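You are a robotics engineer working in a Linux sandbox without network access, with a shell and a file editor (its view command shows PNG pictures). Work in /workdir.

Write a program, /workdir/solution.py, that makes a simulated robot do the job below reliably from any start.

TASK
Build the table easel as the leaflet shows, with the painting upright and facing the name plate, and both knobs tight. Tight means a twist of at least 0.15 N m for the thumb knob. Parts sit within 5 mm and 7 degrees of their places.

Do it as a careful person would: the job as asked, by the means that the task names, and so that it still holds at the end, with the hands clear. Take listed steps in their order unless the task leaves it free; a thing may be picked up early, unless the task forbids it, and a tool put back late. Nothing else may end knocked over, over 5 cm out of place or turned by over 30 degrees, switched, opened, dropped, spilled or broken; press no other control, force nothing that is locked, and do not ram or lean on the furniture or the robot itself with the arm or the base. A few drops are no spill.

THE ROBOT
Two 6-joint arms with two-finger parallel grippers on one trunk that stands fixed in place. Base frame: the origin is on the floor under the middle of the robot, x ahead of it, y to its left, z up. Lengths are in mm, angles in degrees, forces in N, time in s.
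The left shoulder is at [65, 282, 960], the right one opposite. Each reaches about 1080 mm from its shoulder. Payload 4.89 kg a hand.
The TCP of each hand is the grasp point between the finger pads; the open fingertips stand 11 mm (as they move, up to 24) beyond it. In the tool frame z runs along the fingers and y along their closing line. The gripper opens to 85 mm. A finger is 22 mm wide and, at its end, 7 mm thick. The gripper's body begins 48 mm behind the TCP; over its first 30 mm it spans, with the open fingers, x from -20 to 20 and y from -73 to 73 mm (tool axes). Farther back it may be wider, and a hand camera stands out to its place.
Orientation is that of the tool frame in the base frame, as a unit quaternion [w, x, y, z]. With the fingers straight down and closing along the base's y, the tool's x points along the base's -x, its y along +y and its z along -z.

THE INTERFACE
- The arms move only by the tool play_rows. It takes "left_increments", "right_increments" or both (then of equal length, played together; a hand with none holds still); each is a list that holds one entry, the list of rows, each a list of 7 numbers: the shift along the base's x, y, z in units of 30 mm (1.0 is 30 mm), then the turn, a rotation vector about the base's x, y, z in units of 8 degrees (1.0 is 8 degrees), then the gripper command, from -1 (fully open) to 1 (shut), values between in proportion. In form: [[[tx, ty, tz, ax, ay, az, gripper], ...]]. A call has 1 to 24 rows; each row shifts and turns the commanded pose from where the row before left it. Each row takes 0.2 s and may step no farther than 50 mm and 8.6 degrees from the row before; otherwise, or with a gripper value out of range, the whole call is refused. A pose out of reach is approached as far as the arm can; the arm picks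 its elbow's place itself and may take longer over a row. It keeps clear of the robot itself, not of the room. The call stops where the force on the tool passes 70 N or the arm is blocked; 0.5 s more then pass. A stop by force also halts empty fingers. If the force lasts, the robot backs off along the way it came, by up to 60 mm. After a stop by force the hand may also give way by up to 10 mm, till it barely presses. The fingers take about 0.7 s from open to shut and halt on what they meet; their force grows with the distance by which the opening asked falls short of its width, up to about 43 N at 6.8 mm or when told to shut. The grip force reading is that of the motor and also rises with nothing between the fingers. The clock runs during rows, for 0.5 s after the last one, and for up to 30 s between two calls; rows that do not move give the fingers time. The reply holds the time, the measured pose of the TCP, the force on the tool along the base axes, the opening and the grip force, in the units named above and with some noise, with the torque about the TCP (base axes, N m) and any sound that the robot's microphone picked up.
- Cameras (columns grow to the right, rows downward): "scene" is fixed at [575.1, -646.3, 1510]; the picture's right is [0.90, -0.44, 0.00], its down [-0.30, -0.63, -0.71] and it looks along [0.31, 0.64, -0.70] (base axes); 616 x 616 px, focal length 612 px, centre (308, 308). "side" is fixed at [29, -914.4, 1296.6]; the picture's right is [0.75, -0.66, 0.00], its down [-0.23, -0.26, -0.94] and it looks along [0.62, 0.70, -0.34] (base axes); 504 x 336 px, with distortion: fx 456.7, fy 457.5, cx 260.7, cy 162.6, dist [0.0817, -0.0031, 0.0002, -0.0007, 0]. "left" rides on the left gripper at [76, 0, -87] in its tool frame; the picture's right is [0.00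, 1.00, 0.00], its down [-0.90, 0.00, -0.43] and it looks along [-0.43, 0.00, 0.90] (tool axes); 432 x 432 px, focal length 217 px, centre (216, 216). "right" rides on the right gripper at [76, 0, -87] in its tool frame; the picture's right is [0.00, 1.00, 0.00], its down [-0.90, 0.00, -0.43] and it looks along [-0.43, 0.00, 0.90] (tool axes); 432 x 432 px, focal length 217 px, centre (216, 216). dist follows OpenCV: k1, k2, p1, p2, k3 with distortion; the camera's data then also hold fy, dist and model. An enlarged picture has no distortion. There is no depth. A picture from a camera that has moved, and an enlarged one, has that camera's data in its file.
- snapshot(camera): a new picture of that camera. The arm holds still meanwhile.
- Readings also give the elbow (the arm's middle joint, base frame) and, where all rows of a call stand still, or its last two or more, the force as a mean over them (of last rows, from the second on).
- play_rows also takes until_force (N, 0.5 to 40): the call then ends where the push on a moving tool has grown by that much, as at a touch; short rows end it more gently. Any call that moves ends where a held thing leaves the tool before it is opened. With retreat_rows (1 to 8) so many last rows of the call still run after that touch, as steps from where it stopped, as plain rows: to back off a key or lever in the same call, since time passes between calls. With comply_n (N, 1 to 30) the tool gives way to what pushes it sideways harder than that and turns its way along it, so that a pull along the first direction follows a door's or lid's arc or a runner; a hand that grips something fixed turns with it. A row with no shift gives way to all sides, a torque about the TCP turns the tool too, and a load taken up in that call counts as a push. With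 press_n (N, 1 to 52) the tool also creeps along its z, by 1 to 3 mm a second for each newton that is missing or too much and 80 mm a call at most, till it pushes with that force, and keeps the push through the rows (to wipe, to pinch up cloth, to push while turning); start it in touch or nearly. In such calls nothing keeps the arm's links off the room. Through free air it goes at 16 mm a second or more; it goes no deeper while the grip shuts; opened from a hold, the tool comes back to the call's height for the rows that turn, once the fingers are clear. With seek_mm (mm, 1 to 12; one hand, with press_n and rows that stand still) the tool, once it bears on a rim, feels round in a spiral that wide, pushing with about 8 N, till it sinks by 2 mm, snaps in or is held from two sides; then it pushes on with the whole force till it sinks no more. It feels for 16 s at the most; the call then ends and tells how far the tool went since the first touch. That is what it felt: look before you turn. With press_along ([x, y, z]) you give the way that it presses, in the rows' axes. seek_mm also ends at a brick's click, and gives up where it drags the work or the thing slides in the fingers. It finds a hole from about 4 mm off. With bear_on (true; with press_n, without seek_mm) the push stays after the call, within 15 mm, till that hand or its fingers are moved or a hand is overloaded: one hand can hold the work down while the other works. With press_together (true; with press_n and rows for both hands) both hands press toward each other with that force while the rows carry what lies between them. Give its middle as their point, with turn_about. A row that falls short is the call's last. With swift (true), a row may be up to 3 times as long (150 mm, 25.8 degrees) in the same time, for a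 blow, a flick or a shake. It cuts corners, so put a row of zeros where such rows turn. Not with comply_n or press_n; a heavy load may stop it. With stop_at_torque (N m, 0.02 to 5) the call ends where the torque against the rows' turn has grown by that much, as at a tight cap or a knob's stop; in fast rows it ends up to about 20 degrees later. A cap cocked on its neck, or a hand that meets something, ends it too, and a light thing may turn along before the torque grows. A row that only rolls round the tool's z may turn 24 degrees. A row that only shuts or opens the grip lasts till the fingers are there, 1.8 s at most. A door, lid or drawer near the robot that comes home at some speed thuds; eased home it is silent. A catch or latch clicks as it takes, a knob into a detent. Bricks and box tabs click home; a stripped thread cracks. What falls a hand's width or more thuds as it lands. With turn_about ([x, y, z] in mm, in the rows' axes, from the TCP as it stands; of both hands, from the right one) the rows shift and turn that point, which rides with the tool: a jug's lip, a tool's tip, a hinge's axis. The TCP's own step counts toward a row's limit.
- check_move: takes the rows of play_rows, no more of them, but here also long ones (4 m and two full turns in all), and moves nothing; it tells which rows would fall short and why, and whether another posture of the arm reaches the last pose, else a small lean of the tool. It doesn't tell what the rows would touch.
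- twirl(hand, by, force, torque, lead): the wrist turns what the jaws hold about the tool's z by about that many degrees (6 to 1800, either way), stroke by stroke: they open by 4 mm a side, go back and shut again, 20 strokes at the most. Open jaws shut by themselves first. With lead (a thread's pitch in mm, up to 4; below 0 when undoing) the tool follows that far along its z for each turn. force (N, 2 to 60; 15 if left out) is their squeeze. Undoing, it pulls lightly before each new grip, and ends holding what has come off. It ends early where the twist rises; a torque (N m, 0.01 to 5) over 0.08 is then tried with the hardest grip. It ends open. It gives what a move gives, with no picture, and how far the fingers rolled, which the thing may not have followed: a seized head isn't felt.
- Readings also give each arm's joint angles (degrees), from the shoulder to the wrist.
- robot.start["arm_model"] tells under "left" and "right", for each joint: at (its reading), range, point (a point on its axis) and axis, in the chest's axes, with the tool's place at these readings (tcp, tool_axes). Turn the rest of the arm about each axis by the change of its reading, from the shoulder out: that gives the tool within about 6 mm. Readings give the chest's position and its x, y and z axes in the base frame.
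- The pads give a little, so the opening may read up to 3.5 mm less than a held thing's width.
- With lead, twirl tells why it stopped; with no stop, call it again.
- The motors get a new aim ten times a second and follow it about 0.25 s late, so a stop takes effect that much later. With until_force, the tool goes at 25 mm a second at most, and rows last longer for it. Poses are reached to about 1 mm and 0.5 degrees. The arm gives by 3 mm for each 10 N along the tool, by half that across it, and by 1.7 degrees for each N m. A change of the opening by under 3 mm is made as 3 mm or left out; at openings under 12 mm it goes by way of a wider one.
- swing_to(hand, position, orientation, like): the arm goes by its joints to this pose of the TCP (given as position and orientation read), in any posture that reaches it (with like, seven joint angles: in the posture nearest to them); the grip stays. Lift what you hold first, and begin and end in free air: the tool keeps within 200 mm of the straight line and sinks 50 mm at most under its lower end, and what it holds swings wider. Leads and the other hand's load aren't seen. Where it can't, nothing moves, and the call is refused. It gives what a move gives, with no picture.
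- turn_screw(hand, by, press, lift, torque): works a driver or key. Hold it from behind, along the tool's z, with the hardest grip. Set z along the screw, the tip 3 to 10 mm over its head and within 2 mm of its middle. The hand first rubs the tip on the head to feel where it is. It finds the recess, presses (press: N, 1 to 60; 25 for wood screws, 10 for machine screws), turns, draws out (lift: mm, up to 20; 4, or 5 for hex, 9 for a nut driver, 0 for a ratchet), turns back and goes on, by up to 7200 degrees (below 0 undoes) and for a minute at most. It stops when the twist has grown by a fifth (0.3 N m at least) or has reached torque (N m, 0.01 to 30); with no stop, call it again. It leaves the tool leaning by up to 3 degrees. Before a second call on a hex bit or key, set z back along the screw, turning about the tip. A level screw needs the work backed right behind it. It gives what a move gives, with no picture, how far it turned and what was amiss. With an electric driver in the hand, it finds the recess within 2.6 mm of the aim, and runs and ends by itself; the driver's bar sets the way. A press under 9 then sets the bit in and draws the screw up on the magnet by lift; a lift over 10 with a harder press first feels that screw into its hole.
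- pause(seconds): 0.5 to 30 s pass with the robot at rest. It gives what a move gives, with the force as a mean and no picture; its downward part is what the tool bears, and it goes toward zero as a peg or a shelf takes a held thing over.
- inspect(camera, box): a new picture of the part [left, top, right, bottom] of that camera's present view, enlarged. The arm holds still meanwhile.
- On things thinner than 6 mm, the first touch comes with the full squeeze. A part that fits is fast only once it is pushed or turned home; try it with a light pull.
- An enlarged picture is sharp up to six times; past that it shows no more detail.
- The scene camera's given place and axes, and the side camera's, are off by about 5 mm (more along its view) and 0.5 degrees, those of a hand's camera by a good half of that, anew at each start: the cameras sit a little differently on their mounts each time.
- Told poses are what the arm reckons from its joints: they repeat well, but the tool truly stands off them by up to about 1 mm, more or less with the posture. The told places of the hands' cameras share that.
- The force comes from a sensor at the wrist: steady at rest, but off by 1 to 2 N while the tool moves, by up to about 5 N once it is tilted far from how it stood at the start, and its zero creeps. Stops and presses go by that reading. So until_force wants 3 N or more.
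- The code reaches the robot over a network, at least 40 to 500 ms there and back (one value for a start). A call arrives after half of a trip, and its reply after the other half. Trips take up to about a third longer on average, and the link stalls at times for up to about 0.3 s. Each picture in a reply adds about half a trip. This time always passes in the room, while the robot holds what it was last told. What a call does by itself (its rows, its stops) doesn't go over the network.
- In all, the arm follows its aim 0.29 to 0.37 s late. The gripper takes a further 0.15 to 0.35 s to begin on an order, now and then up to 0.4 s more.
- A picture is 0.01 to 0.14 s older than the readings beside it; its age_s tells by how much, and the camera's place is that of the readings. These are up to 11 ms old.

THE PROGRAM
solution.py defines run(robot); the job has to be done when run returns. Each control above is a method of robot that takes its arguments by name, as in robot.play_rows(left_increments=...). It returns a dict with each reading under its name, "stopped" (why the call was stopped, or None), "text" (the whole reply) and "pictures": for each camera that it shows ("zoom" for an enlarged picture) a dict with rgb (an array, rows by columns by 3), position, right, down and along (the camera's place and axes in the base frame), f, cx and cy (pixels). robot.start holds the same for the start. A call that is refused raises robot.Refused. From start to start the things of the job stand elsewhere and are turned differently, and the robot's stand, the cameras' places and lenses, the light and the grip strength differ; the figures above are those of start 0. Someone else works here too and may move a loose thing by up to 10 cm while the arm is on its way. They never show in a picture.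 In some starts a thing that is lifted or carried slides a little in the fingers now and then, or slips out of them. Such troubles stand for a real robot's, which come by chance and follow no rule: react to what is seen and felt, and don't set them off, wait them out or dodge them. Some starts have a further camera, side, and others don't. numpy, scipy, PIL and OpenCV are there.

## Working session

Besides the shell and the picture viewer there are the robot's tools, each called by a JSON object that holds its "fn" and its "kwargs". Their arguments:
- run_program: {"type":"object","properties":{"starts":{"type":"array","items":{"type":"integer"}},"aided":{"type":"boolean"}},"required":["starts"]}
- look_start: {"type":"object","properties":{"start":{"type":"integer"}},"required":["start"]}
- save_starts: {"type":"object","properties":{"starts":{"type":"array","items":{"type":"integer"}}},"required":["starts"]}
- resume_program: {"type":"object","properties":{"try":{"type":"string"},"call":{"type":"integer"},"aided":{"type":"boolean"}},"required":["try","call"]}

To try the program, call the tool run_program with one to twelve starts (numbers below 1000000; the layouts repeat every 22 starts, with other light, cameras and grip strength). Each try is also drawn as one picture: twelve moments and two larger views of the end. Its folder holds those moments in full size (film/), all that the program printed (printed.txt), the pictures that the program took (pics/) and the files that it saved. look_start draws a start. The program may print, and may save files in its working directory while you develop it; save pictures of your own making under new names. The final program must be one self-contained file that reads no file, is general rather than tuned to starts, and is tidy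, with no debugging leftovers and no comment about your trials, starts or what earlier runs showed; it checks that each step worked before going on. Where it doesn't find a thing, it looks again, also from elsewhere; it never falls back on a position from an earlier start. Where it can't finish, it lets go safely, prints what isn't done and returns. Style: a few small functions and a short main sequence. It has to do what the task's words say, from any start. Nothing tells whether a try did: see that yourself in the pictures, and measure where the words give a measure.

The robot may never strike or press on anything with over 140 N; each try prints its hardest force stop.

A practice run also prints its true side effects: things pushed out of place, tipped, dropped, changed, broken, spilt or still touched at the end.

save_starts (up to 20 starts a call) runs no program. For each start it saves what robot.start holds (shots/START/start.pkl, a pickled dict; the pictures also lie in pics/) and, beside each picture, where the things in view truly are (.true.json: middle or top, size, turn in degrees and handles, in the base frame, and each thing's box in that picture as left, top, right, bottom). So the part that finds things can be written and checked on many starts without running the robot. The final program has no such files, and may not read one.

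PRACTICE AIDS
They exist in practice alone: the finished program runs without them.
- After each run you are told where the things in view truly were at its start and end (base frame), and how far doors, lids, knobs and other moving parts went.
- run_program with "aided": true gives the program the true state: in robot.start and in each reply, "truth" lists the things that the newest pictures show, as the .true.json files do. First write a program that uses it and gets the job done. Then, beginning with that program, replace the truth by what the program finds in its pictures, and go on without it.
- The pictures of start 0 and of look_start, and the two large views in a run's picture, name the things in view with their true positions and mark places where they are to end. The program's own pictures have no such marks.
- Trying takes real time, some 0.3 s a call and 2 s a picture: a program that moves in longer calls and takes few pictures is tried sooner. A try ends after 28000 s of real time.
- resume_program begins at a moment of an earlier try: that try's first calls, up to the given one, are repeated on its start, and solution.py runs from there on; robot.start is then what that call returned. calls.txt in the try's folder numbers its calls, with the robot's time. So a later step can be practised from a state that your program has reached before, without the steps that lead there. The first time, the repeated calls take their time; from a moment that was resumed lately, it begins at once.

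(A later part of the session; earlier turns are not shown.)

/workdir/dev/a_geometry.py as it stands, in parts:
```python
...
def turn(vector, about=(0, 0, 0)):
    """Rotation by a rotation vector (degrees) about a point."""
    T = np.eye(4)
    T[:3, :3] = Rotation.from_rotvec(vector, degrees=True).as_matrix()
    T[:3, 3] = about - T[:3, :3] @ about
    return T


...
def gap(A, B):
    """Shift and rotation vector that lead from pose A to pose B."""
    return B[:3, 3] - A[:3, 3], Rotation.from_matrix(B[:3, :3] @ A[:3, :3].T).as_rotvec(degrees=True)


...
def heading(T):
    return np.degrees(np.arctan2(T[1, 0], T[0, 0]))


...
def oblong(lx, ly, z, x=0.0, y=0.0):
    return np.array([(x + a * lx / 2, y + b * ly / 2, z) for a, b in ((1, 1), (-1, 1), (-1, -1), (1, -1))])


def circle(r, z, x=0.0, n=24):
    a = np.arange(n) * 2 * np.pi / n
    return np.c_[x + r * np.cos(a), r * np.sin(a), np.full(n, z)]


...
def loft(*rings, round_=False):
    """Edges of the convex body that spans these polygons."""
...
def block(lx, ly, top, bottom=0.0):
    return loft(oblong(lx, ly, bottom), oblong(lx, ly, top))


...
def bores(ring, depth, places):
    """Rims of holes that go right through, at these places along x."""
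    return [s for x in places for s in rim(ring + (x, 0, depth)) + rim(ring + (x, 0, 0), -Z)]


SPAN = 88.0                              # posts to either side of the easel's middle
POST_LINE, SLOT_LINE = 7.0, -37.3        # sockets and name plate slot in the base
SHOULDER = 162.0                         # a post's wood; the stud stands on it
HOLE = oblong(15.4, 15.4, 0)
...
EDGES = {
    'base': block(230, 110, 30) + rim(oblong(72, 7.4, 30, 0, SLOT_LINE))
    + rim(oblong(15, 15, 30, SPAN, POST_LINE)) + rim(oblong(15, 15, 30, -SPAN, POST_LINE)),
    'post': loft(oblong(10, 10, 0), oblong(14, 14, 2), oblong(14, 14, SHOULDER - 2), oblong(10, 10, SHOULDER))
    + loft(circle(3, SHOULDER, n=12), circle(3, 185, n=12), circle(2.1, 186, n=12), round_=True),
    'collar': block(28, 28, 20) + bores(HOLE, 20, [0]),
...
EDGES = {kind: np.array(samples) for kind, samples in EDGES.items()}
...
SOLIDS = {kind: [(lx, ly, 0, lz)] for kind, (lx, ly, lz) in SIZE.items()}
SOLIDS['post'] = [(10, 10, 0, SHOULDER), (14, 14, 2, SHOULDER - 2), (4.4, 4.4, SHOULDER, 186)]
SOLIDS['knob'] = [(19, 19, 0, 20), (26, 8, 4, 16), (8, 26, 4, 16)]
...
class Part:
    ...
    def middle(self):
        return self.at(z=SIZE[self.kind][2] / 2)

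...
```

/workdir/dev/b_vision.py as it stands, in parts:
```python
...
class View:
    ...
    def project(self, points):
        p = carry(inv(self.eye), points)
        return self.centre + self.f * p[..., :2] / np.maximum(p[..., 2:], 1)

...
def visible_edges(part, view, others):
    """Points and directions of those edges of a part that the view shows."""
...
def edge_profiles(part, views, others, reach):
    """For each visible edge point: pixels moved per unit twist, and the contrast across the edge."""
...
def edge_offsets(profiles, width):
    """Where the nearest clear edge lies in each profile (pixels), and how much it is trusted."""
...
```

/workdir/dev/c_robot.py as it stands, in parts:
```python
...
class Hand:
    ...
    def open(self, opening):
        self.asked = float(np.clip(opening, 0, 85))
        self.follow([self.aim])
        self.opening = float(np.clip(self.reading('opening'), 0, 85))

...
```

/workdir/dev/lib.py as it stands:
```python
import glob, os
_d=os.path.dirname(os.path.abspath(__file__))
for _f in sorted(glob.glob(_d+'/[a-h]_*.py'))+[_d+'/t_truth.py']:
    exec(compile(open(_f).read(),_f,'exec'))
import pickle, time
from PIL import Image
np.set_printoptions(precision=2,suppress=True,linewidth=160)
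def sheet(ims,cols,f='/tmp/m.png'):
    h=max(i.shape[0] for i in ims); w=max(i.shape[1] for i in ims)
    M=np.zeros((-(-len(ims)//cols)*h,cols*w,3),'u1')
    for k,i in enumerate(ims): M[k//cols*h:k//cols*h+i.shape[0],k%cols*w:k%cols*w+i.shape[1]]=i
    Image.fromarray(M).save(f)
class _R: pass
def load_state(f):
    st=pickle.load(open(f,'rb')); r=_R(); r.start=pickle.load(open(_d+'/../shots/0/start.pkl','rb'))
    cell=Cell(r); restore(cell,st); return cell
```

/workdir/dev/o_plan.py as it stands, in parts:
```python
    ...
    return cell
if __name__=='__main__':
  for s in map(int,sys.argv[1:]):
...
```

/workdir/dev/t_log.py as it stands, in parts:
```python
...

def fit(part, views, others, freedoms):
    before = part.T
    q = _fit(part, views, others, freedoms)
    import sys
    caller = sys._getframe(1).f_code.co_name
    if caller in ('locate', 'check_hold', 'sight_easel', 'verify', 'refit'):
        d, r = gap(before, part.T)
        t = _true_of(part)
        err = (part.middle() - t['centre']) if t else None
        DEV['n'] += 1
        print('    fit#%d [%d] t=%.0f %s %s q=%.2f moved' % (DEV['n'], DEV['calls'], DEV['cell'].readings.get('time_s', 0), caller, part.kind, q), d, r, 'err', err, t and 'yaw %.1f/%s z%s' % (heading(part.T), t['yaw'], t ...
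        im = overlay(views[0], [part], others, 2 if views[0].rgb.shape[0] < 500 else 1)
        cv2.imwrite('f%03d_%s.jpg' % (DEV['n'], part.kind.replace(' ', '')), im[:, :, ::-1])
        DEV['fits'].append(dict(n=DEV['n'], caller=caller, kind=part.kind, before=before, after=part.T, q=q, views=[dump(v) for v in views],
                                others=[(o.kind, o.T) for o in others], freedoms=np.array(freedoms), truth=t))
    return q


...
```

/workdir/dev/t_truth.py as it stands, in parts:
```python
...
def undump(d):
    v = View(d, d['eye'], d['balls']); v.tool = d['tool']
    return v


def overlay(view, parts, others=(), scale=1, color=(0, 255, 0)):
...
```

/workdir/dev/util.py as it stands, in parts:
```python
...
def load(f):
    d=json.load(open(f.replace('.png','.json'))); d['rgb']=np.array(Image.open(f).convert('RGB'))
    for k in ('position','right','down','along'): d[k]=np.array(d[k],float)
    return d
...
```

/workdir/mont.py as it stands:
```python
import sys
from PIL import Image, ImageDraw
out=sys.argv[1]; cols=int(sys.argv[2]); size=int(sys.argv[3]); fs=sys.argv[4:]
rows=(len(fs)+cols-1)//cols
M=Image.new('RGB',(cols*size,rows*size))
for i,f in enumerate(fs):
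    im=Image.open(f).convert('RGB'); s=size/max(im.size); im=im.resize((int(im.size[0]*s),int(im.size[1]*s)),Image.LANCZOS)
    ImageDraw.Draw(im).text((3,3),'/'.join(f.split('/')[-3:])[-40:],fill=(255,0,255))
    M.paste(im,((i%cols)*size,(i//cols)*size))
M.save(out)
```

{"fn": "resume_program", "kwargs": {"try": "008_start0", "call": 90, "aided": true}}

```text
start 0: the program ran to its end; ended at 362 s after 129 calls; force stops 0; side effects: easel rail is still touched; picture: runs/009_start0/film.png
truly, at the start (base frame, mm): easel base middle [882.0, 116.0, 755.0], turned 172.0 degrees; easel post middle [880.0, 378.0, 839.0], turned -78.0 degrees; collar middle [870.0, 474.0, 750.0], turned -88.0 degrees; easel post middle [903.0, 271.0, 839.0], turned -78.0 degrees; collar middle [1027.0, 270.0, 750.0], turned 158.0 degrees; easel ledge middle [695.0, 127.0, 749.0], turned -77.0 degrees; panel painting middle [789.0, -150.0, 791.0], turned -114.0 degrees; clamp bar middle [676.0, 407.0, 748.0], turned 75.0 degrees; top rail middle [805.0, -345.0, 746.0], turned 9.0 degrees; sun crest middle [892.0, 325.0, 787.0], turned -78.0 degrees; stamped name plate middle [725.0, -122.0, 765.0], turned -114.0 degrees; thumb knob middle [937.0, -51.0, 750.0], turned -79.0 degrees; thumb knob middle [633.0, -197.0, 750.0], turned -1.0 degrees; post block middle [892.0, 325.0, 753.0], turned -78.0 degrees; panel block middle [757.0, -136.0, 749.0], turned -114.0 degrees
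truly, at the end (base frame, mm): easel base middle [720.0, 101.0, 755.0], turned 126.0 degrees; easel post middle [662.0, 170.0, 839.0], turned -144.0 degrees; collar middle [662.0, 169.0, 780.0], turned -144.0 degrees; easel post middle [766.0, 27.0, 839.0], turned -144.0 degrees; collar middle [766.0, 27.0, 780.0], turned -144.0 degrees; easel ledge middle [714.0, 98.0, 799.0], turned 126.0 degrees; panel painting middle [714.0, 98.0, 841.0], turned 126.0 degrees; clamp bar middle [713.0, 99.0, 885.0], turned -54.0 degrees; top rail middle [712.0, 101.0, 936.0], turned -55.0 degrees; sun crest middle [892.0, 325.0, 787.0], turned -78.0 degrees; stamped name plate middle [725.0, -122.0, 765.0], turned -114.0 degrees; thumb knob middle [937.0, -51.0, 750.0], turned -79.0 degrees; thumb knob middle [633.0, -197.0, 750.0], turned -1.0 degrees; panel block middle [757.0, -136.0, 749.0], turned -114.0 degrees; post block middle [892.0, 325.0, 753.0], turned -78.0 degrees
6.0, 932.0]
bar stands -6.1 above its seat
    fit#24 [179] t=311 locate bar q=0.91 moved [ 0.27  0.1  -0.01] [-0.02 -0.01  0.06] err [-0.81  0.25  0.7 ] yaw -53.9/-54.0 z[877.0, 893.0]
== state bar call 179 t 310.7
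rail right lean 0 yaw 180
    fit#25 [182] t=317 locate rail q=0.93 moved [ 0.89  0.02 -0.09] [ 0.01 -0.04 -0.2 ] err [ 0.88  0.02 -0.09] yaw 8.8/9.0 z[740.0, 752.0]
    fit#26 [188] t=329 check_hold rail q=0.74 moved [0.13 0.52 4.8 ] [2.29 1.66 0.13] err [ 1.59 -0.73  4.23] yaw -54.2/-54.0 z[953.0, 966.0]
    fit#27 [189] t=329 locate base q=0.00 moved [0. 0. 0.] [0. 0. 0.] err [-1.66  0.88 -0.22] yaw 126.5/126.0 z[740.0, 770.0]
    fit#28 [190] t=329 sight_easel post q=0.51 moved [ 0.08 -0.16 -0.  ] [-0.1   0.63 -1.14] err [0.88 0.15 0.86] yaw -145.0/-144.0 z[746.0, 932.0]
    fit#29 [191] t=329 sight_easel post q=0.00 moved [0. 0. 0.] [0. 0. 0.] err [-1.49 -0.51  0.89] yaw -142.9/-144.0 z[746.0, 932.0]
      [194] stop: stopped in row 3 (right hand): the force on the tool changed by as muc F [-0.4, -0.2, 2.1] M [0.02, -0.11, 0.01] op 25.9
rail stands 28.4 above its seat
      [197] stop: stopped in row 3 (right hand): the force on the tool changed by as muc F [-0.1, -0.3, 2.3] M [0.06, -0.02, 0.0] op 25.9
rail stands 28.3 above its seat
      [200] stop: stopped in row 3 (right hand): the force on the tool changed by as muc F [-0.3, -0.3, 1.9] M [0.08, -0.08, -0.01] op 25.9
rail stands 28.4 above its seat
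      [203] stop: stopped in row 3 (right hand): the force on the tool changed by as muc F [-0.1, -0.4, 1.9] M [0.08, -0.05, -0.01] op 25.9
rail stands 28.3 above its seat
      [206] stop: stopped in row 3 (right hand): the force on the tool changed by as muc F [-0.4, -0.4, 1.7] M [0.08, -0.07, 0.01] op 25.9
rail stands 28.4 above its seat
      [209] stop: stopped in row 3 (right hand): the force on the tool changed by as muc F [-0.3, -0.3, 2.1] M [0.05, -0.06, 0.0] op 25.9
rail stands 28.3 above its seat
      [212] stop: stopped in row 3 (right hand): the force on the tool changed by as muc F [0.3, -0.2, 1.6] M [0.05, 0.01, -0.01] op 25.9
rail stands 28.2 above its seat
      [215] stop: stopped in row 6 (right hand): the force on the tool changed by as muc F [-0.1, -0.5, 1.6] M [-0.04, -0.13, 0.0] op 25.9
rail stands 19.7 above its seat
      [218] stop: stopped in row 6 (right hand): the force on the tool changed by as muc F [-0.4, -0.1, 1.8] M [0.0, -0.11, 0.01] op 25.9
rail stands 19.2 above its seat
TROUBLE the rail does not go in
```

```bash
cd /workdir/runs/009_start0; head -50 printed.txt; python /workdir/mont.py /tmp/m.png 5 330 f008*.jpg f009*.jpg f010*.jpg f011*.jpg f012*.jpg f015*.jpg f016*.jpg f017*.jpg f018* f020* f021* f022* f023* f026* f027* f028* f029*
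```

```text
    fit#1 [93] t=168 locate collar q=0.86 moved [-0.45 -0.59 -0.01] [-0.03 -0.07 -0.55] err [-0.47 -0.58 -0.01] yaw 157.5/158.0 z[740.0, 760.0]
    fit#2 [99] t=177 check_hold collar q=0.81 moved [ 1.45 -0.56  0.35] [-0.07 -0.44 -0.13] err [ 1.17 -0.63 -0.35] yaw 149.8/149.0 z[770.0, 790.0]
      [101] stop: stopped in row 5 (left hand): the force on the tool changed by as much F [0.0, 0.6, 0.9] M [-0.08, -0.02, -0.02] op 28.1
collar 2 left lean 35 yaw 90
    fit#3 [105] t=184 locate collar q=0.94 moved [ 0.07  2.17 -0.11] [-0.04 -0.09 -0.89] err [ 0.06  0.18 -0.11] yaw 149.1/149.0 z[740.0, 760.0]
    fit#4 [111] t=195 check_hold collar q=0.65 moved [1.78 1.46 0.15] [ 0.09 -0.24  0.03] err [ 1.69  2.34 -0.66] yaw -143.5/-144.0 z[955.0, 975.0]
    fit#5 [112] t=195 locate base q=0.97 moved [-0.69  2.19  0.09] [ 0.22  0.16 -0.29] err [-1.24  1.3  -0.33] yaw 126.4/126.0 z[740.0, 770.0]
    fit#6 [113] t=195 sight_easel post q=0.56 moved [ 0.02 -0.12  0.03] [ 0.15 -0.12  0.68] err [-0.2   0.64  0.38] yaw -143.0/-143.0 z[746.0, 932.0]
      [117] stop: stopped in row 20 (left hand): the force on the tool changed by as muc F [2.2, 0.1, 3.1] M [-0.1, 0.42, 0.12] op 28.1
collar 2 stands -0.6 above its seat
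    fit#7 [121] t=214 locate collar q=0.96 moved [-1.61 -0.61  0.09] [ 0.03 -0.08 -0.25] err [ 0.59  0.52 -0.82] yaw -143.7/-144.0 z[770.0, 790.0]
== state collar 2 call 121 t 213.6
ledge left lean 0 yaw 0
    fit#8 [123] t=218 locate ledge q=1.00 moved [-0.09 -0.97  0.05] [ 0.22 -0.   -0.16] err [-0.09 -0.01  0.05] yaw -90.2/-90.0 z[740.0, 758.0]
    fit#9 [130] t=233 check_hold ledge q=0.98 moved [-0.88  1.65 -3.39] [-2.05 -1.48 -0.1 ] err [-0.63  0.96  0.34] yaw 126.6/127.0 z[945.0, 972.0]
    fit#10 [131] t=233 locate base q=0.91 moved [ 0.27 -0.42  0.04] [-0.05 -0.01 -0.38] err [-0.97  0.89 -0.29] yaw 126.0/126.0 z[740.0, 770.0]
    fit#11 [132] t=233 sight_easel post q=0.75 moved [-0.09 -0.23 -0.01] [-1.21 -0.81  0.13] err [0.22 1.22 1.  ] yaw -143.7/-143.0 z[746.0, 932.0]
    fit#12 [133] t=233 sight_easel post q=0.47 moved [-0.04 -0.01 -0.  ] [ 0.1  -0.5   0.04] err [-1.3  -1.18  0.48] yaw -143.3/-144.0 z[746.0, 932.0]
      [137] stop: stopped in row 15 (left hand): the force on the tool changed by as muc F [-0.6, 0.6, 1.3] M [-0.11, -0.06, 0.01] op 42.1
ledge stands 0.9 above its seat
    fit#13 [141] t=251 locate ledge q=1.00 moved [-1.16 -0.08 -0.06] [-0.13 -0.07 -0.04] err [-0.94  0.15  0.53] yaw 126.1/126.0 z[790.0, 808.0]
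== state ledge call 141 t 250.9
painting right lean 0 yaw 0
    fit#14 [144] t=258 locate painting q=0.96 moved [ 1.1  -0.26 -0.04] [-0.12 -0.19  0.36] err [ 0.95 -0.16 -0.04] yaw -113.6/-114.0 z[746.0, 836.0]
    fit#15 [151] t=272 check_hold painting q=0.95 moved [0.46 0.49 0.32] [-0.3   0.06 -0.13] err [ 1.44 -0.18  0.53] yaw 126.2/126.0 z[830.0, 920.0]
    fit#16 [152] t=272 locate base q=0.88 moved [ 1.93 -1.34  0.03] [-0.14 -0.07  0.69] err [ 0.94 -0.41 -0.26] yaw 126.7/126.0 z[740.0, 770.0]
    fit#17 [153] t=272 sight_easel ledge q=0.97 moved [ 0.54  0.67 -0.04] [-0.01 -0.03 -0.49] err [ 1.5  -0.46  0.52] yaw 126.3/126.0 z[790.0, 808.0]
      [156] stop: stopped in row 6 (right hand): the force on the tool changed by as muc F [-0.3, -0.3, 1.3] M [0.06, -0.07, 0.01] op 5.9
painting stands -3.5 above its seat
    fit#18 [160] t=281 locate painting q=1.00 moved [-0.62  1.    0.03] [-0.06  0.18  0.22] err [ 2.04 -0.09  0.3 ] yaw 126.3/126.0 z[796.0, 886.0]
== state painting call 160 t 280.6
bar left lean 0 yaw 180
    fit#19 [163] t=288 locate bar q=1.00 moved [-0.03 -0.61  0.12] [ 0.21 -0.05  0.14] err [-0.04 -0.64  0.12] yaw 75.1/75.0 z[740.0, 756.0]
    fit#20 [169] t=299 check_hold bar q=0.93 moved [-1.    1.73  0.2 ] [0.09 0.06 0.01] err [-0.79  0.71  1.04] yaw -53.3/-53.0 z[953.0, 970.0]
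    fit#21 [170] t=299 locate base q=0.93 moved [-2.6   1.27  0.04] [-0.07 -0.01 -0.22] err [-1.66  0.88 -0.22] yaw 126.5/126.0 z[740.0, 770.0]
    fit#22 [171] t=299 sight_easel post q=0.76 moved [ 0.62 -0.08  0.11] [-0.11  0.17 -0.66] err [-0.23  0.15  0.86] yaw -143.9/-144.0 z[746.0, 932.0]
    fit#23 [172] t=299 sight_easel post q=0.00 moved [0. 0. 0.] [0. 0. 0.] err [-1.49 -0.51  0.89] yaw -142.9/-144.0 z[746.0, 932.0]
bar stands -6.1 above its seat
    fit#24 [179] t=311 locate bar q=0.91 moved [ 0.27  0.1  -0.01] [-0.02 -0.01  0.06] err [-0.81  0.25  0.7 ] yaw -53.9/-54.0 z[877.0, 893.0]
== state bar call 179 t 310.7
rail right lean 0 yaw 180
    fit#25 [182] t=317 locate rail q=0.93 moved [ 0.89  0.02 -0.09] [ 0.01 -0.04 -0.2 ] err [ 0.88  0.02 -0.09] yaw 8.8/9.0 z[740.0, 752.0]
    fit#26 [188] t=329 check_hold rail q=0.74 moved [0.13 0.52 4.8 ] [2.29 1.66 0.13] err [ 1.59 -0.73  4.23] yaw -54.2/-54.0 z[953.0, 966.0]
    fit#27 [189] t=329 locate base q=0.00 moved [0. 0. 0.] [0. 0. 0.] err [-1.66  0.88 -0.22] yaw 126.5/126.0 z[740.0, 770.0]
    fit#28 [190] t=329 sight_easel post q=0.51 moved [ 0.08 -0.16 -0.  ] [-0.1   0.63 -1.14] err [0.88 0.15 0.86] yaw -145.0/-144.0 z[746.0, 932.0]
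    fit#29 [191] t=329 sight_easel post q=0.00 moved [0. 0. 0.] [0. 0. 0.] err [-1.49 -0.51  0.89] yaw -142.9/-144.0 z[746.0, 932.0]
      [194] stop: stopped in row 3 (right hand): the force on the tool changed by as muc F [-0.4, -0.2, 2.1] M [0.02, -0.11, 0.01] op 25.9
rail stands 28.4 above its seat
      [197] stop: stopped in row 3 (right hand): the force on the tool changed by as muc F [-0.1, -0.3, 2.3] M [0.06, -0.02, 0.0] op 25.9
rail stands 28.3 above its seat
```

View /tmp/m.png

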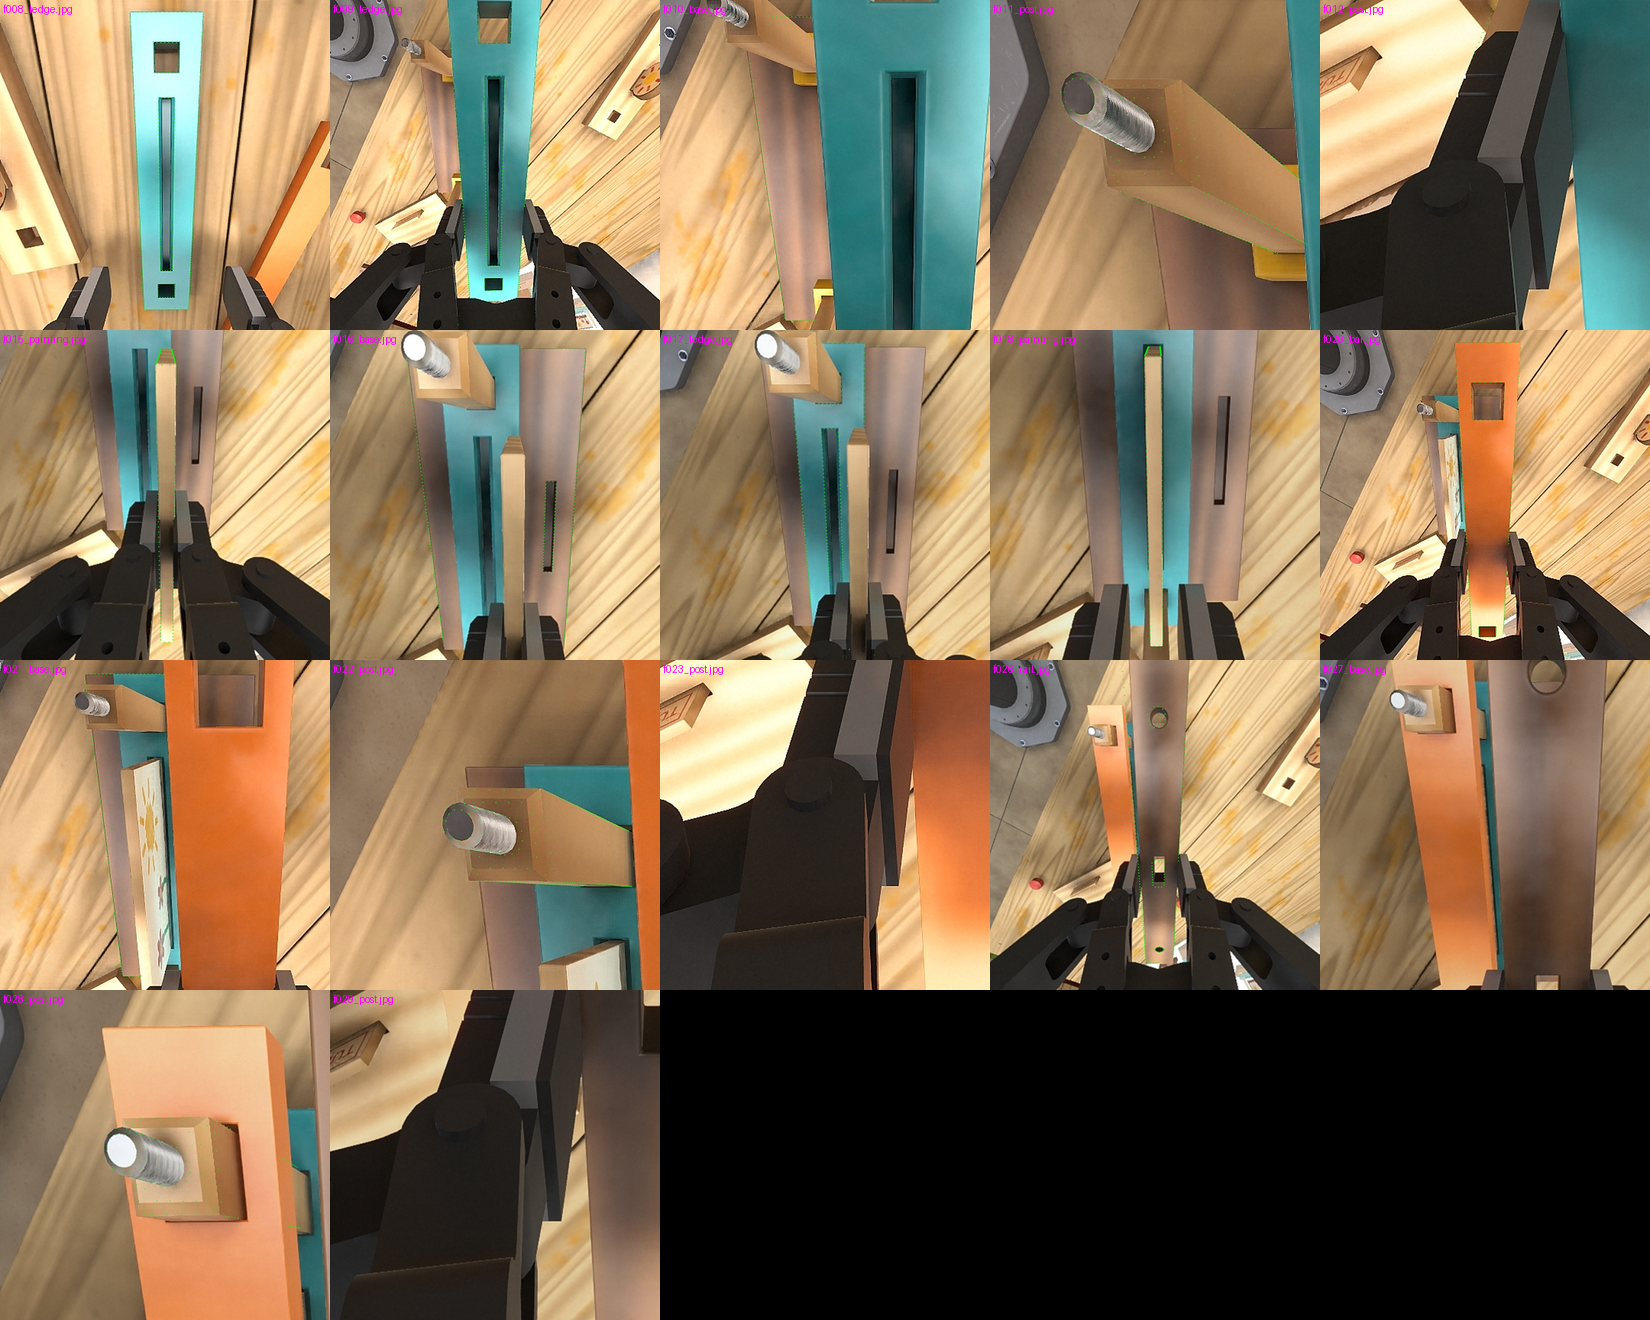

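```bash
cd /workdir/runs/009_start0; python /workdir/mont.py /tmp/m.png 2 800 f011*.jpg f022*.jpg f028* f026*
```

```text
(no output)
```

View /tmp/m.png

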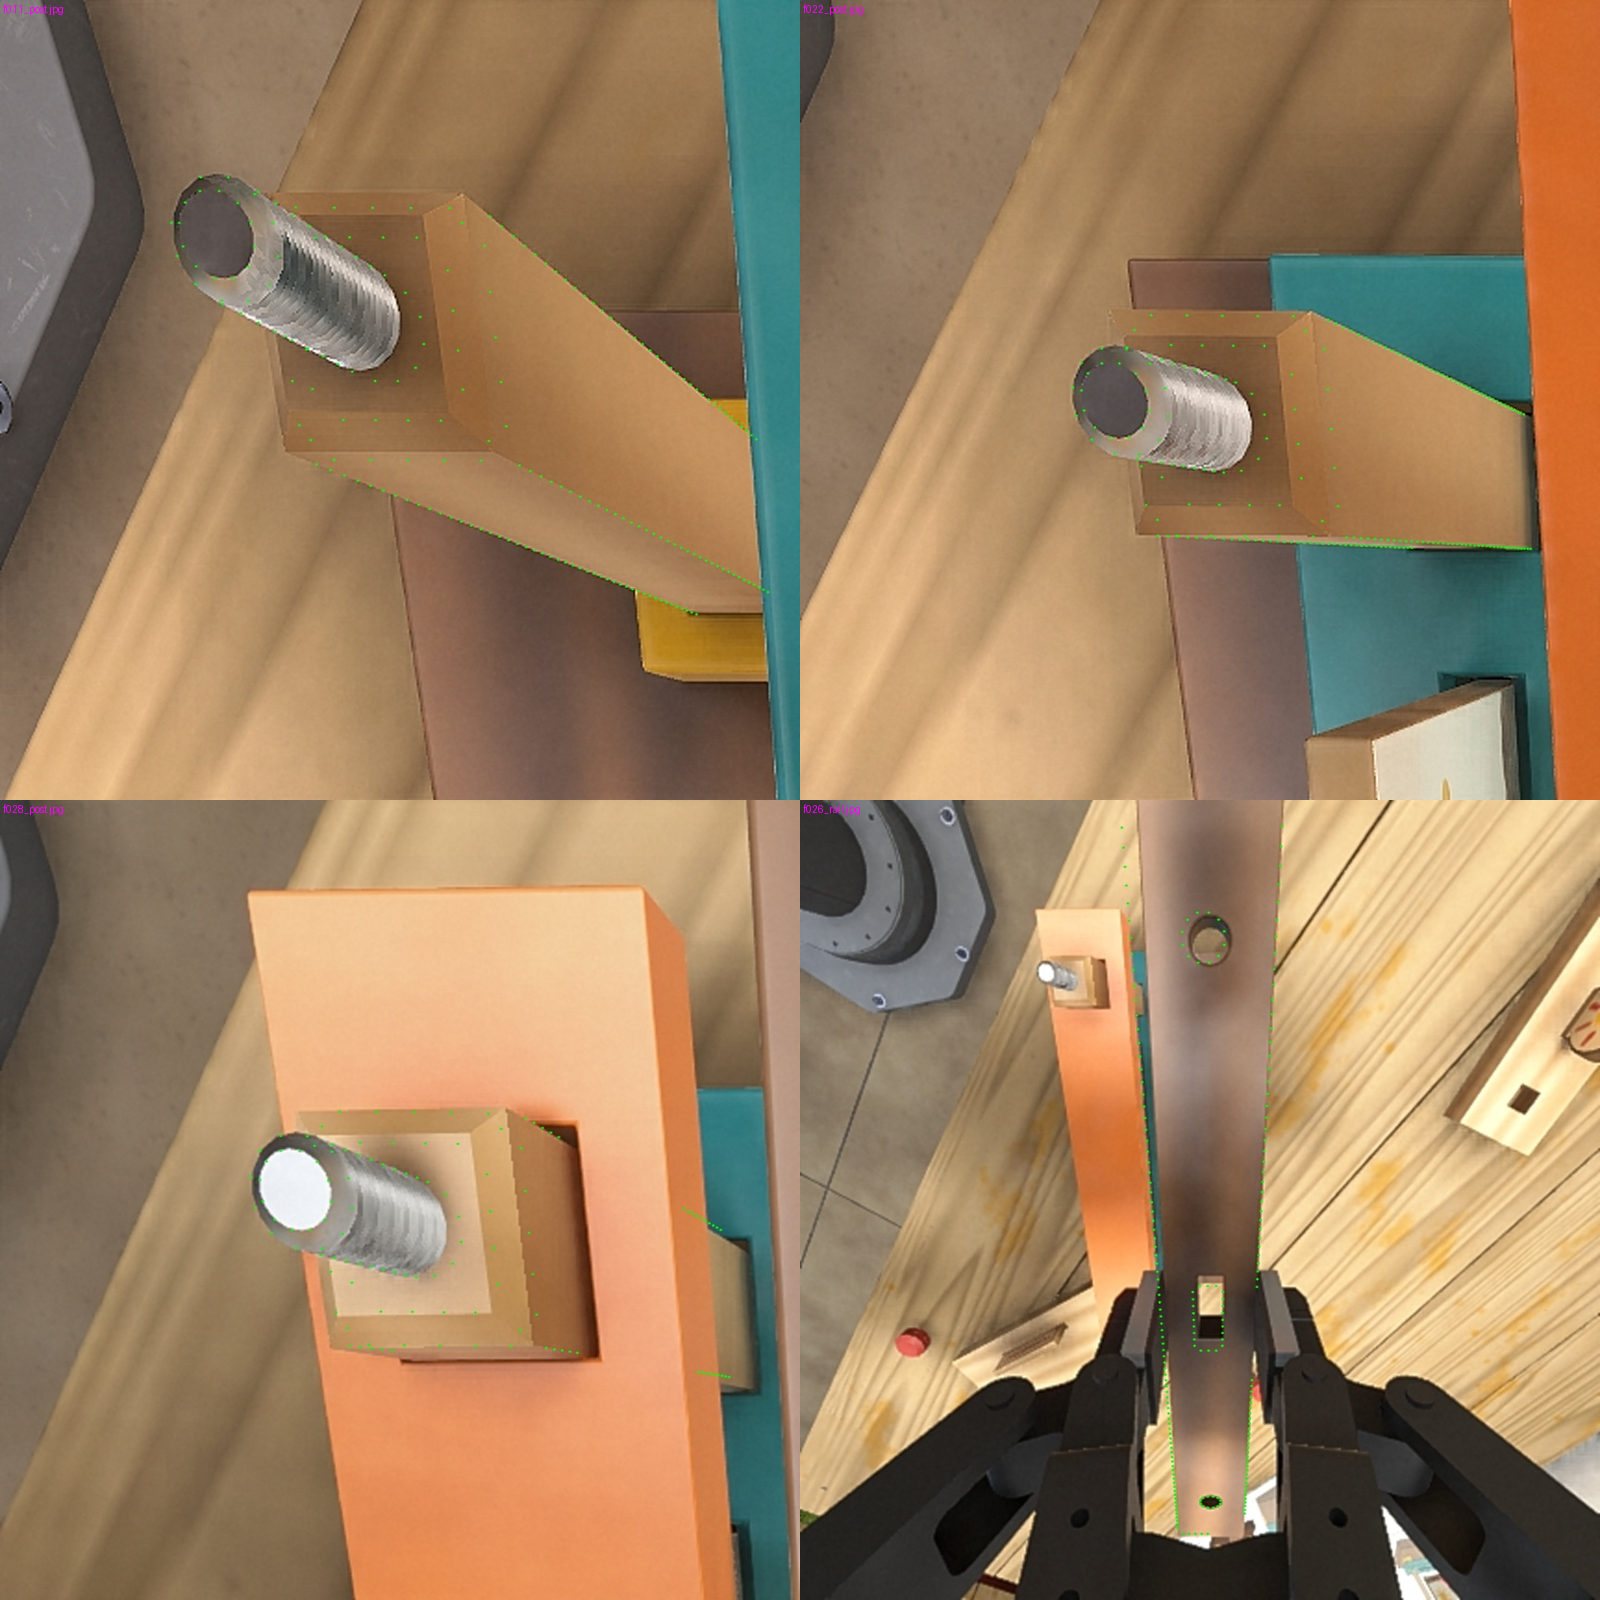

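```bash
cd /workdir/dev; cat > o_shape.py <<'EOF'
from lib import *
F={f['n']:f for f in pickle.load(open('../runs/009_start0/fits.pkl','rb'))}
def score(part,views,others):
    g,p=edge_profiles(part,views,others,9); o,t=edge_offsets(p,1.5); return t.mean()
def refit(f,T=None,fr=None):
    p=Part(f['kind'],f['after'] if T is None else T); V=[undump(v) for v in f['views']]; O=[Part(*o) for o in f['others']]
    q=fit(p,V,O,f['freedoms'] if fr is None else fr); return p,q,score(p,V,O),V,O
if __name__=='__main__':
  for sh in (164,165,166,167,168):
    for ch,top,r in ((2,186,2.0),(2,186,2.1),(1.5,186,2.0)):
        EDGES['post']=np.array(loft(oblong(10,10,0),oblong(14,14,2),oblong(14,14,sh-ch),oblong(14-2*ch,14-2*ch,sh))+loft(circle(3,sh,n=12),circle(3,top-1,n=12),circle(r,top,n=12),round_=True))
        SOLIDS['post'] = [(10, 10, 0, sh), (14, 14, 2, sh - 2), (4.2, 4.2, sh, 186)]
        print(sh,ch,top,r,[ '%.2f'%refit(F[n])[2] for n in (6,11,22,28)])
EOF
python o_shape.py
```

```text
164 2 186 2.0 ['0.47', '0.58', '0.60', '0.28']
164 2 186 2.1 ['0.47', '0.58', '0.58', '0.31']
164 1.5 186 2.0 ['0.49', '0.57', '0.60', '0.32']
165 2 186 2.0 ['0.54', '0.62', '0.61', '0.32']
165 2 186 2.1 ['0.53', '0.63', '0.61', '0.32']
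165 1.5 186 2.0 ['0.52', '0.64', '0.63', '0.27']
166 2 186 2.0 ['0.48', '0.61', '0.63', '0.30']
166 2 186 2.1 ['0.47', '0.61', '0.62', '0.30']
166 1.5 186 2.0 ['0.50', '0.58', '0.62', '0.28']
167 2 186 2.0 ['0.48', '0.57', '0.61', '0.22']
167 2 186 2.1 ['0.47', '0.59', '0.61', '0.22']
167 1.5 186 2.0 ['0.50', '0.58', '0.59', '0.29']
168 2 186 2.0 ['0.49', '0.56', '0.60', '0.23']
168 2 186 2.1 ['0.49', '0.56', '0.60', '0.22']
168 1.5 186 2.0 ['0.48', '0.57', '0.59', '0.24']
```

```bash
cd /workdir/dev; cat > o_shape2.py <<'EOF'
from o_shape import *
res=[]
for sh in (164.5,165,165.5,166):
  for ch,cz in ((2,2),(1.8,1.8),(1.6,1.6),(2,3),(1.8,2.5)):
    for r,cs in ((2.0,1.0),(2.0,1.5),(2.2,0.8)):
        EDGES['post']=np.array(loft(oblong(10,10,0),oblong(14,14,2),oblong(14,14,sh-cz),oblong(14-2*ch,14-2*ch,sh))+loft(circle(3,sh,n=12),circle(3,186-cs,n=12),circle(r,186,n=12),round_=True))
        SOLIDS['post'] = [(10, 10, 0, sh), (14, 14, 2, sh - 2), (4.2, 4.2, sh, 186)]
        s=[refit(F[n])[2] for n in (6,11,22,28)]
        res.append((np.mean(s),sh,ch,cz,r,cs,np.round(s,2)))
res.sort(key=lambda r:-r[0])
for r in res[:10]: print(r)
_,sh,ch,cz,r,cs,_=res[0]
EDGES['post']=np.array(loft(oblong(10,10,0),oblong(14,14,2),oblong(14,14,sh-cz),oblong(14-2*ch,14-2*ch,sh))+loft(circle(3,sh,n=12),circle(3,186-cs,n=12),circle(r,186,n=12),round_=True))
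ims=[]
for n in (6,11,22,28):
    p,q,s,V,O=refit(F[n]); im=overlay(V[0],[p],O,2)
    for u,v in (V[0].project(visible_edges(p,V[0],O)[0])+.5)*2-.5: cv2.circle(im,(int(u),int(v)),2,(0,255,0),-1)
    ims.append(im); print(p.middle(),gap(np.eye(4),p.T@turn(-heading(p.T)*Z))[1])
sheet(ims,2)
EOF
python o_shape2.py
```

```text
(np.float64(0.5642961009777173), 166, 1.8, 2.5, 2.0, 1.0, array([0.55, 0.65, 0.69, 0.37]))
(np.float64(0.562277201300049), 166, 1.8, 2.5, 2.0, 1.5, array([0.57, 0.65, 0.67, 0.36]))
(np.float64(0.5521279068954881), 165.5, 1.8, 2.5, 2.0, 1.5, array([0.57, 0.63, 0.64, 0.37]))
(np.float64(0.5489376888074327), 166, 1.8, 2.5, 2.2, 0.8, array([0.52, 0.63, 0.66, 0.38]))
(np.float64(0.5447557894238244), 165.5, 1.8, 2.5, 2.0, 1.0, array([0.56, 0.61, 0.64, 0.37]))
(np.float64(0.5309555997713016), 166, 1.8, 1.8, 2.0, 1.0, array([0.53, 0.61, 0.66, 0.32]))
(np.float64(0.5306955233199955), 165.5, 1.8, 2.5, 2.2, 0.8, array([0.51, 0.63, 0.61, 0.37]))
(np.float64(0.5298507607506519), 166, 2, 3, 2.0, 1.0, array([0.55, 0.61, 0.63, 0.32]))
(np.float64(0.5246760432841737), 166, 1.8, 1.8, 2.0, 1.5, array([0.54, 0.62, 0.64, 0.29]))
(np.float64(0.524392260033081), 166, 1.8, 1.8, 2.2, 0.8, array([0.5 , 0.62, 0.64, 0.33]))
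[765.68  26.56 839.46] [ 0.21 -0.23  0.  ]
[661.14 169.2  840.01] [ 0.02 -0.22 -0.  ]
[660.92 169.22 839.95] [-0.26 -0.24 -0.  ]
[662.04 168.98 839.88] [-0.47  0.45  0.  ]
```

View /tmp/m.png

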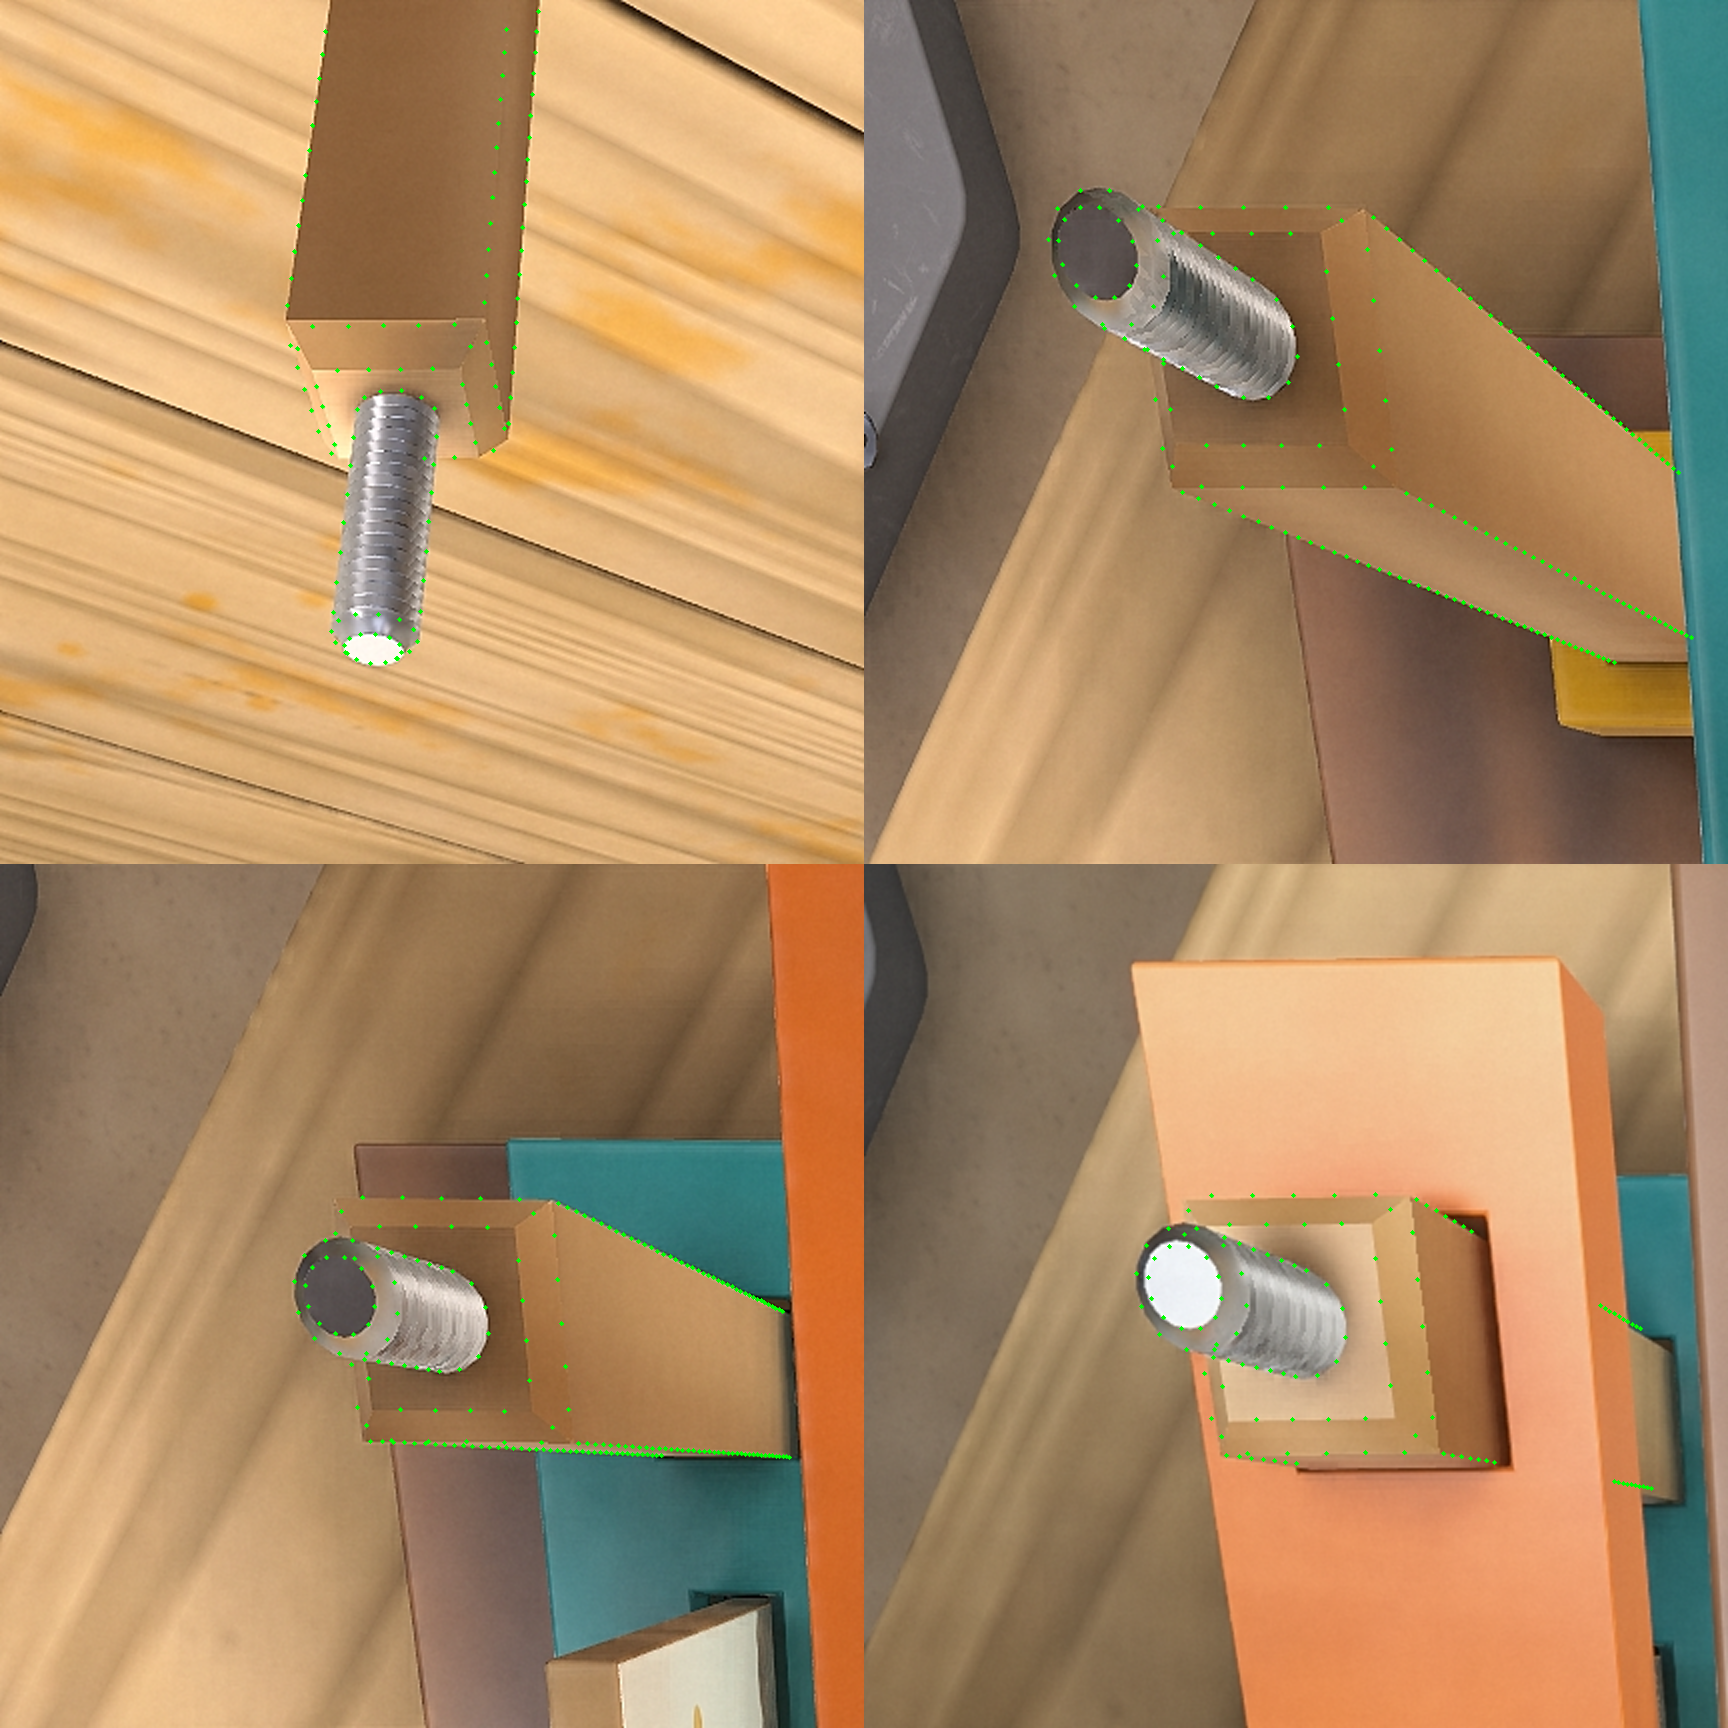

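```bash
cd /workdir/dev; python - <<'EOF'
s=open('a_geometry.py').read()
s=s.replace("SHOULDER = 162.0 ","SHOULDER = 166.0 ")
s=s.replace("oblong(14, 14, SHOULDER - 2), oblong(10, 10, SHOULDER))","oblong(14, 14, SHOULDER - 2.7), oblong(10.4, 10.4, SHOULDER))")
s=s.replace("circle(3, 185, n=12), circle(2.1, 186, n=12)","circle(3, 184.6, n=12), circle(2, 186, n=12)")
s=s.replace("(14, 14, 2, SHOULDER - 2), (4.4, 4.4, SHOULDER, 186)","(14, 14, 2, SHOULDER - 3), (4.2, 4.2, SHOULDER, 184.6)")
open('a_geometry.py','w').write(s)
EOF
cat > o_shape3.py <<'EOF'
from o_shape import *
res=[]
for r in (3.5,3.7,4,4.3):
  for mx,my in ((21,7),(21.4,7.4),(22,7),(23,8),(20,7),(20,6.4),(21,6.4)):
    EDGES['rail']=np.array(block(220, 26, 12) + bores(circle(r, 0, n=12), 12, [-SPAN, SPAN]) + bores(oblong(mx, my, 0),12,[0]))
    f=F[26]; fr=f['freedoms']*0.2
    s=[refit(F[25])[2],refit(f,f['before'],fr)[2]]
    res.append((np.mean(s),r,mx,my,np.round(s,3)))
res.sort(key=lambda r:-r[0])
for r in res[:8]: print(r)
_,r,mx,my,_=res[0]
EDGES['rail']=np.array(block(220, 26, 12) + bores(circle(r, 0, n=12), 12, [-SPAN, SPAN]) + bores(oblong(mx, my, 0),12,[0]))
ims=[]
for a in (refit(F[25]),refit(f,f['before'],fr)):
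    p,q,s,V,O=a; im=overlay(V[0],[p],O,4); print(q,gap(f['before'],p.T))
    ims.append(im[:,550:1150])
sheet(ims,2)
EOF
python o_shape3.py
```

```text
(np.float64(0.4262200061550885), 3.5, 20, 7, array([0.65, 0.2 ]))
(np.float64(0.42607292155757054), 3.5, 21.4, 7.4, array([0.66, 0.19]))
(np.float64(0.4254267825088793), 3.5, 21, 7, array([0.66, 0.19]))
(np.float64(0.4243464496636185), 3.5, 22, 7, array([0.66, 0.19]))
(np.float64(0.4226921977804194), 3.7, 20, 7, array([0.65, 0.19]))
(np.float64(0.42240820134368295), 3.7, 21.4, 7.4, array([0.66, 0.19]))
(np.float64(0.4217405897908121), 3.7, 21, 7, array([0.66, 0.19]))
(np.float64(0.41937042406013325), 3.7, 22, 7, array([0.66, 0.18]))
0.9375 (array([  57.65, -469.94, -213.6 ]), array([ 0.17, -0.45, 63.08]))
0.49748743718592964 (array([0.01, 0.02, 1.1 ]), array([0.4 , 0.28, 0.06]))
```

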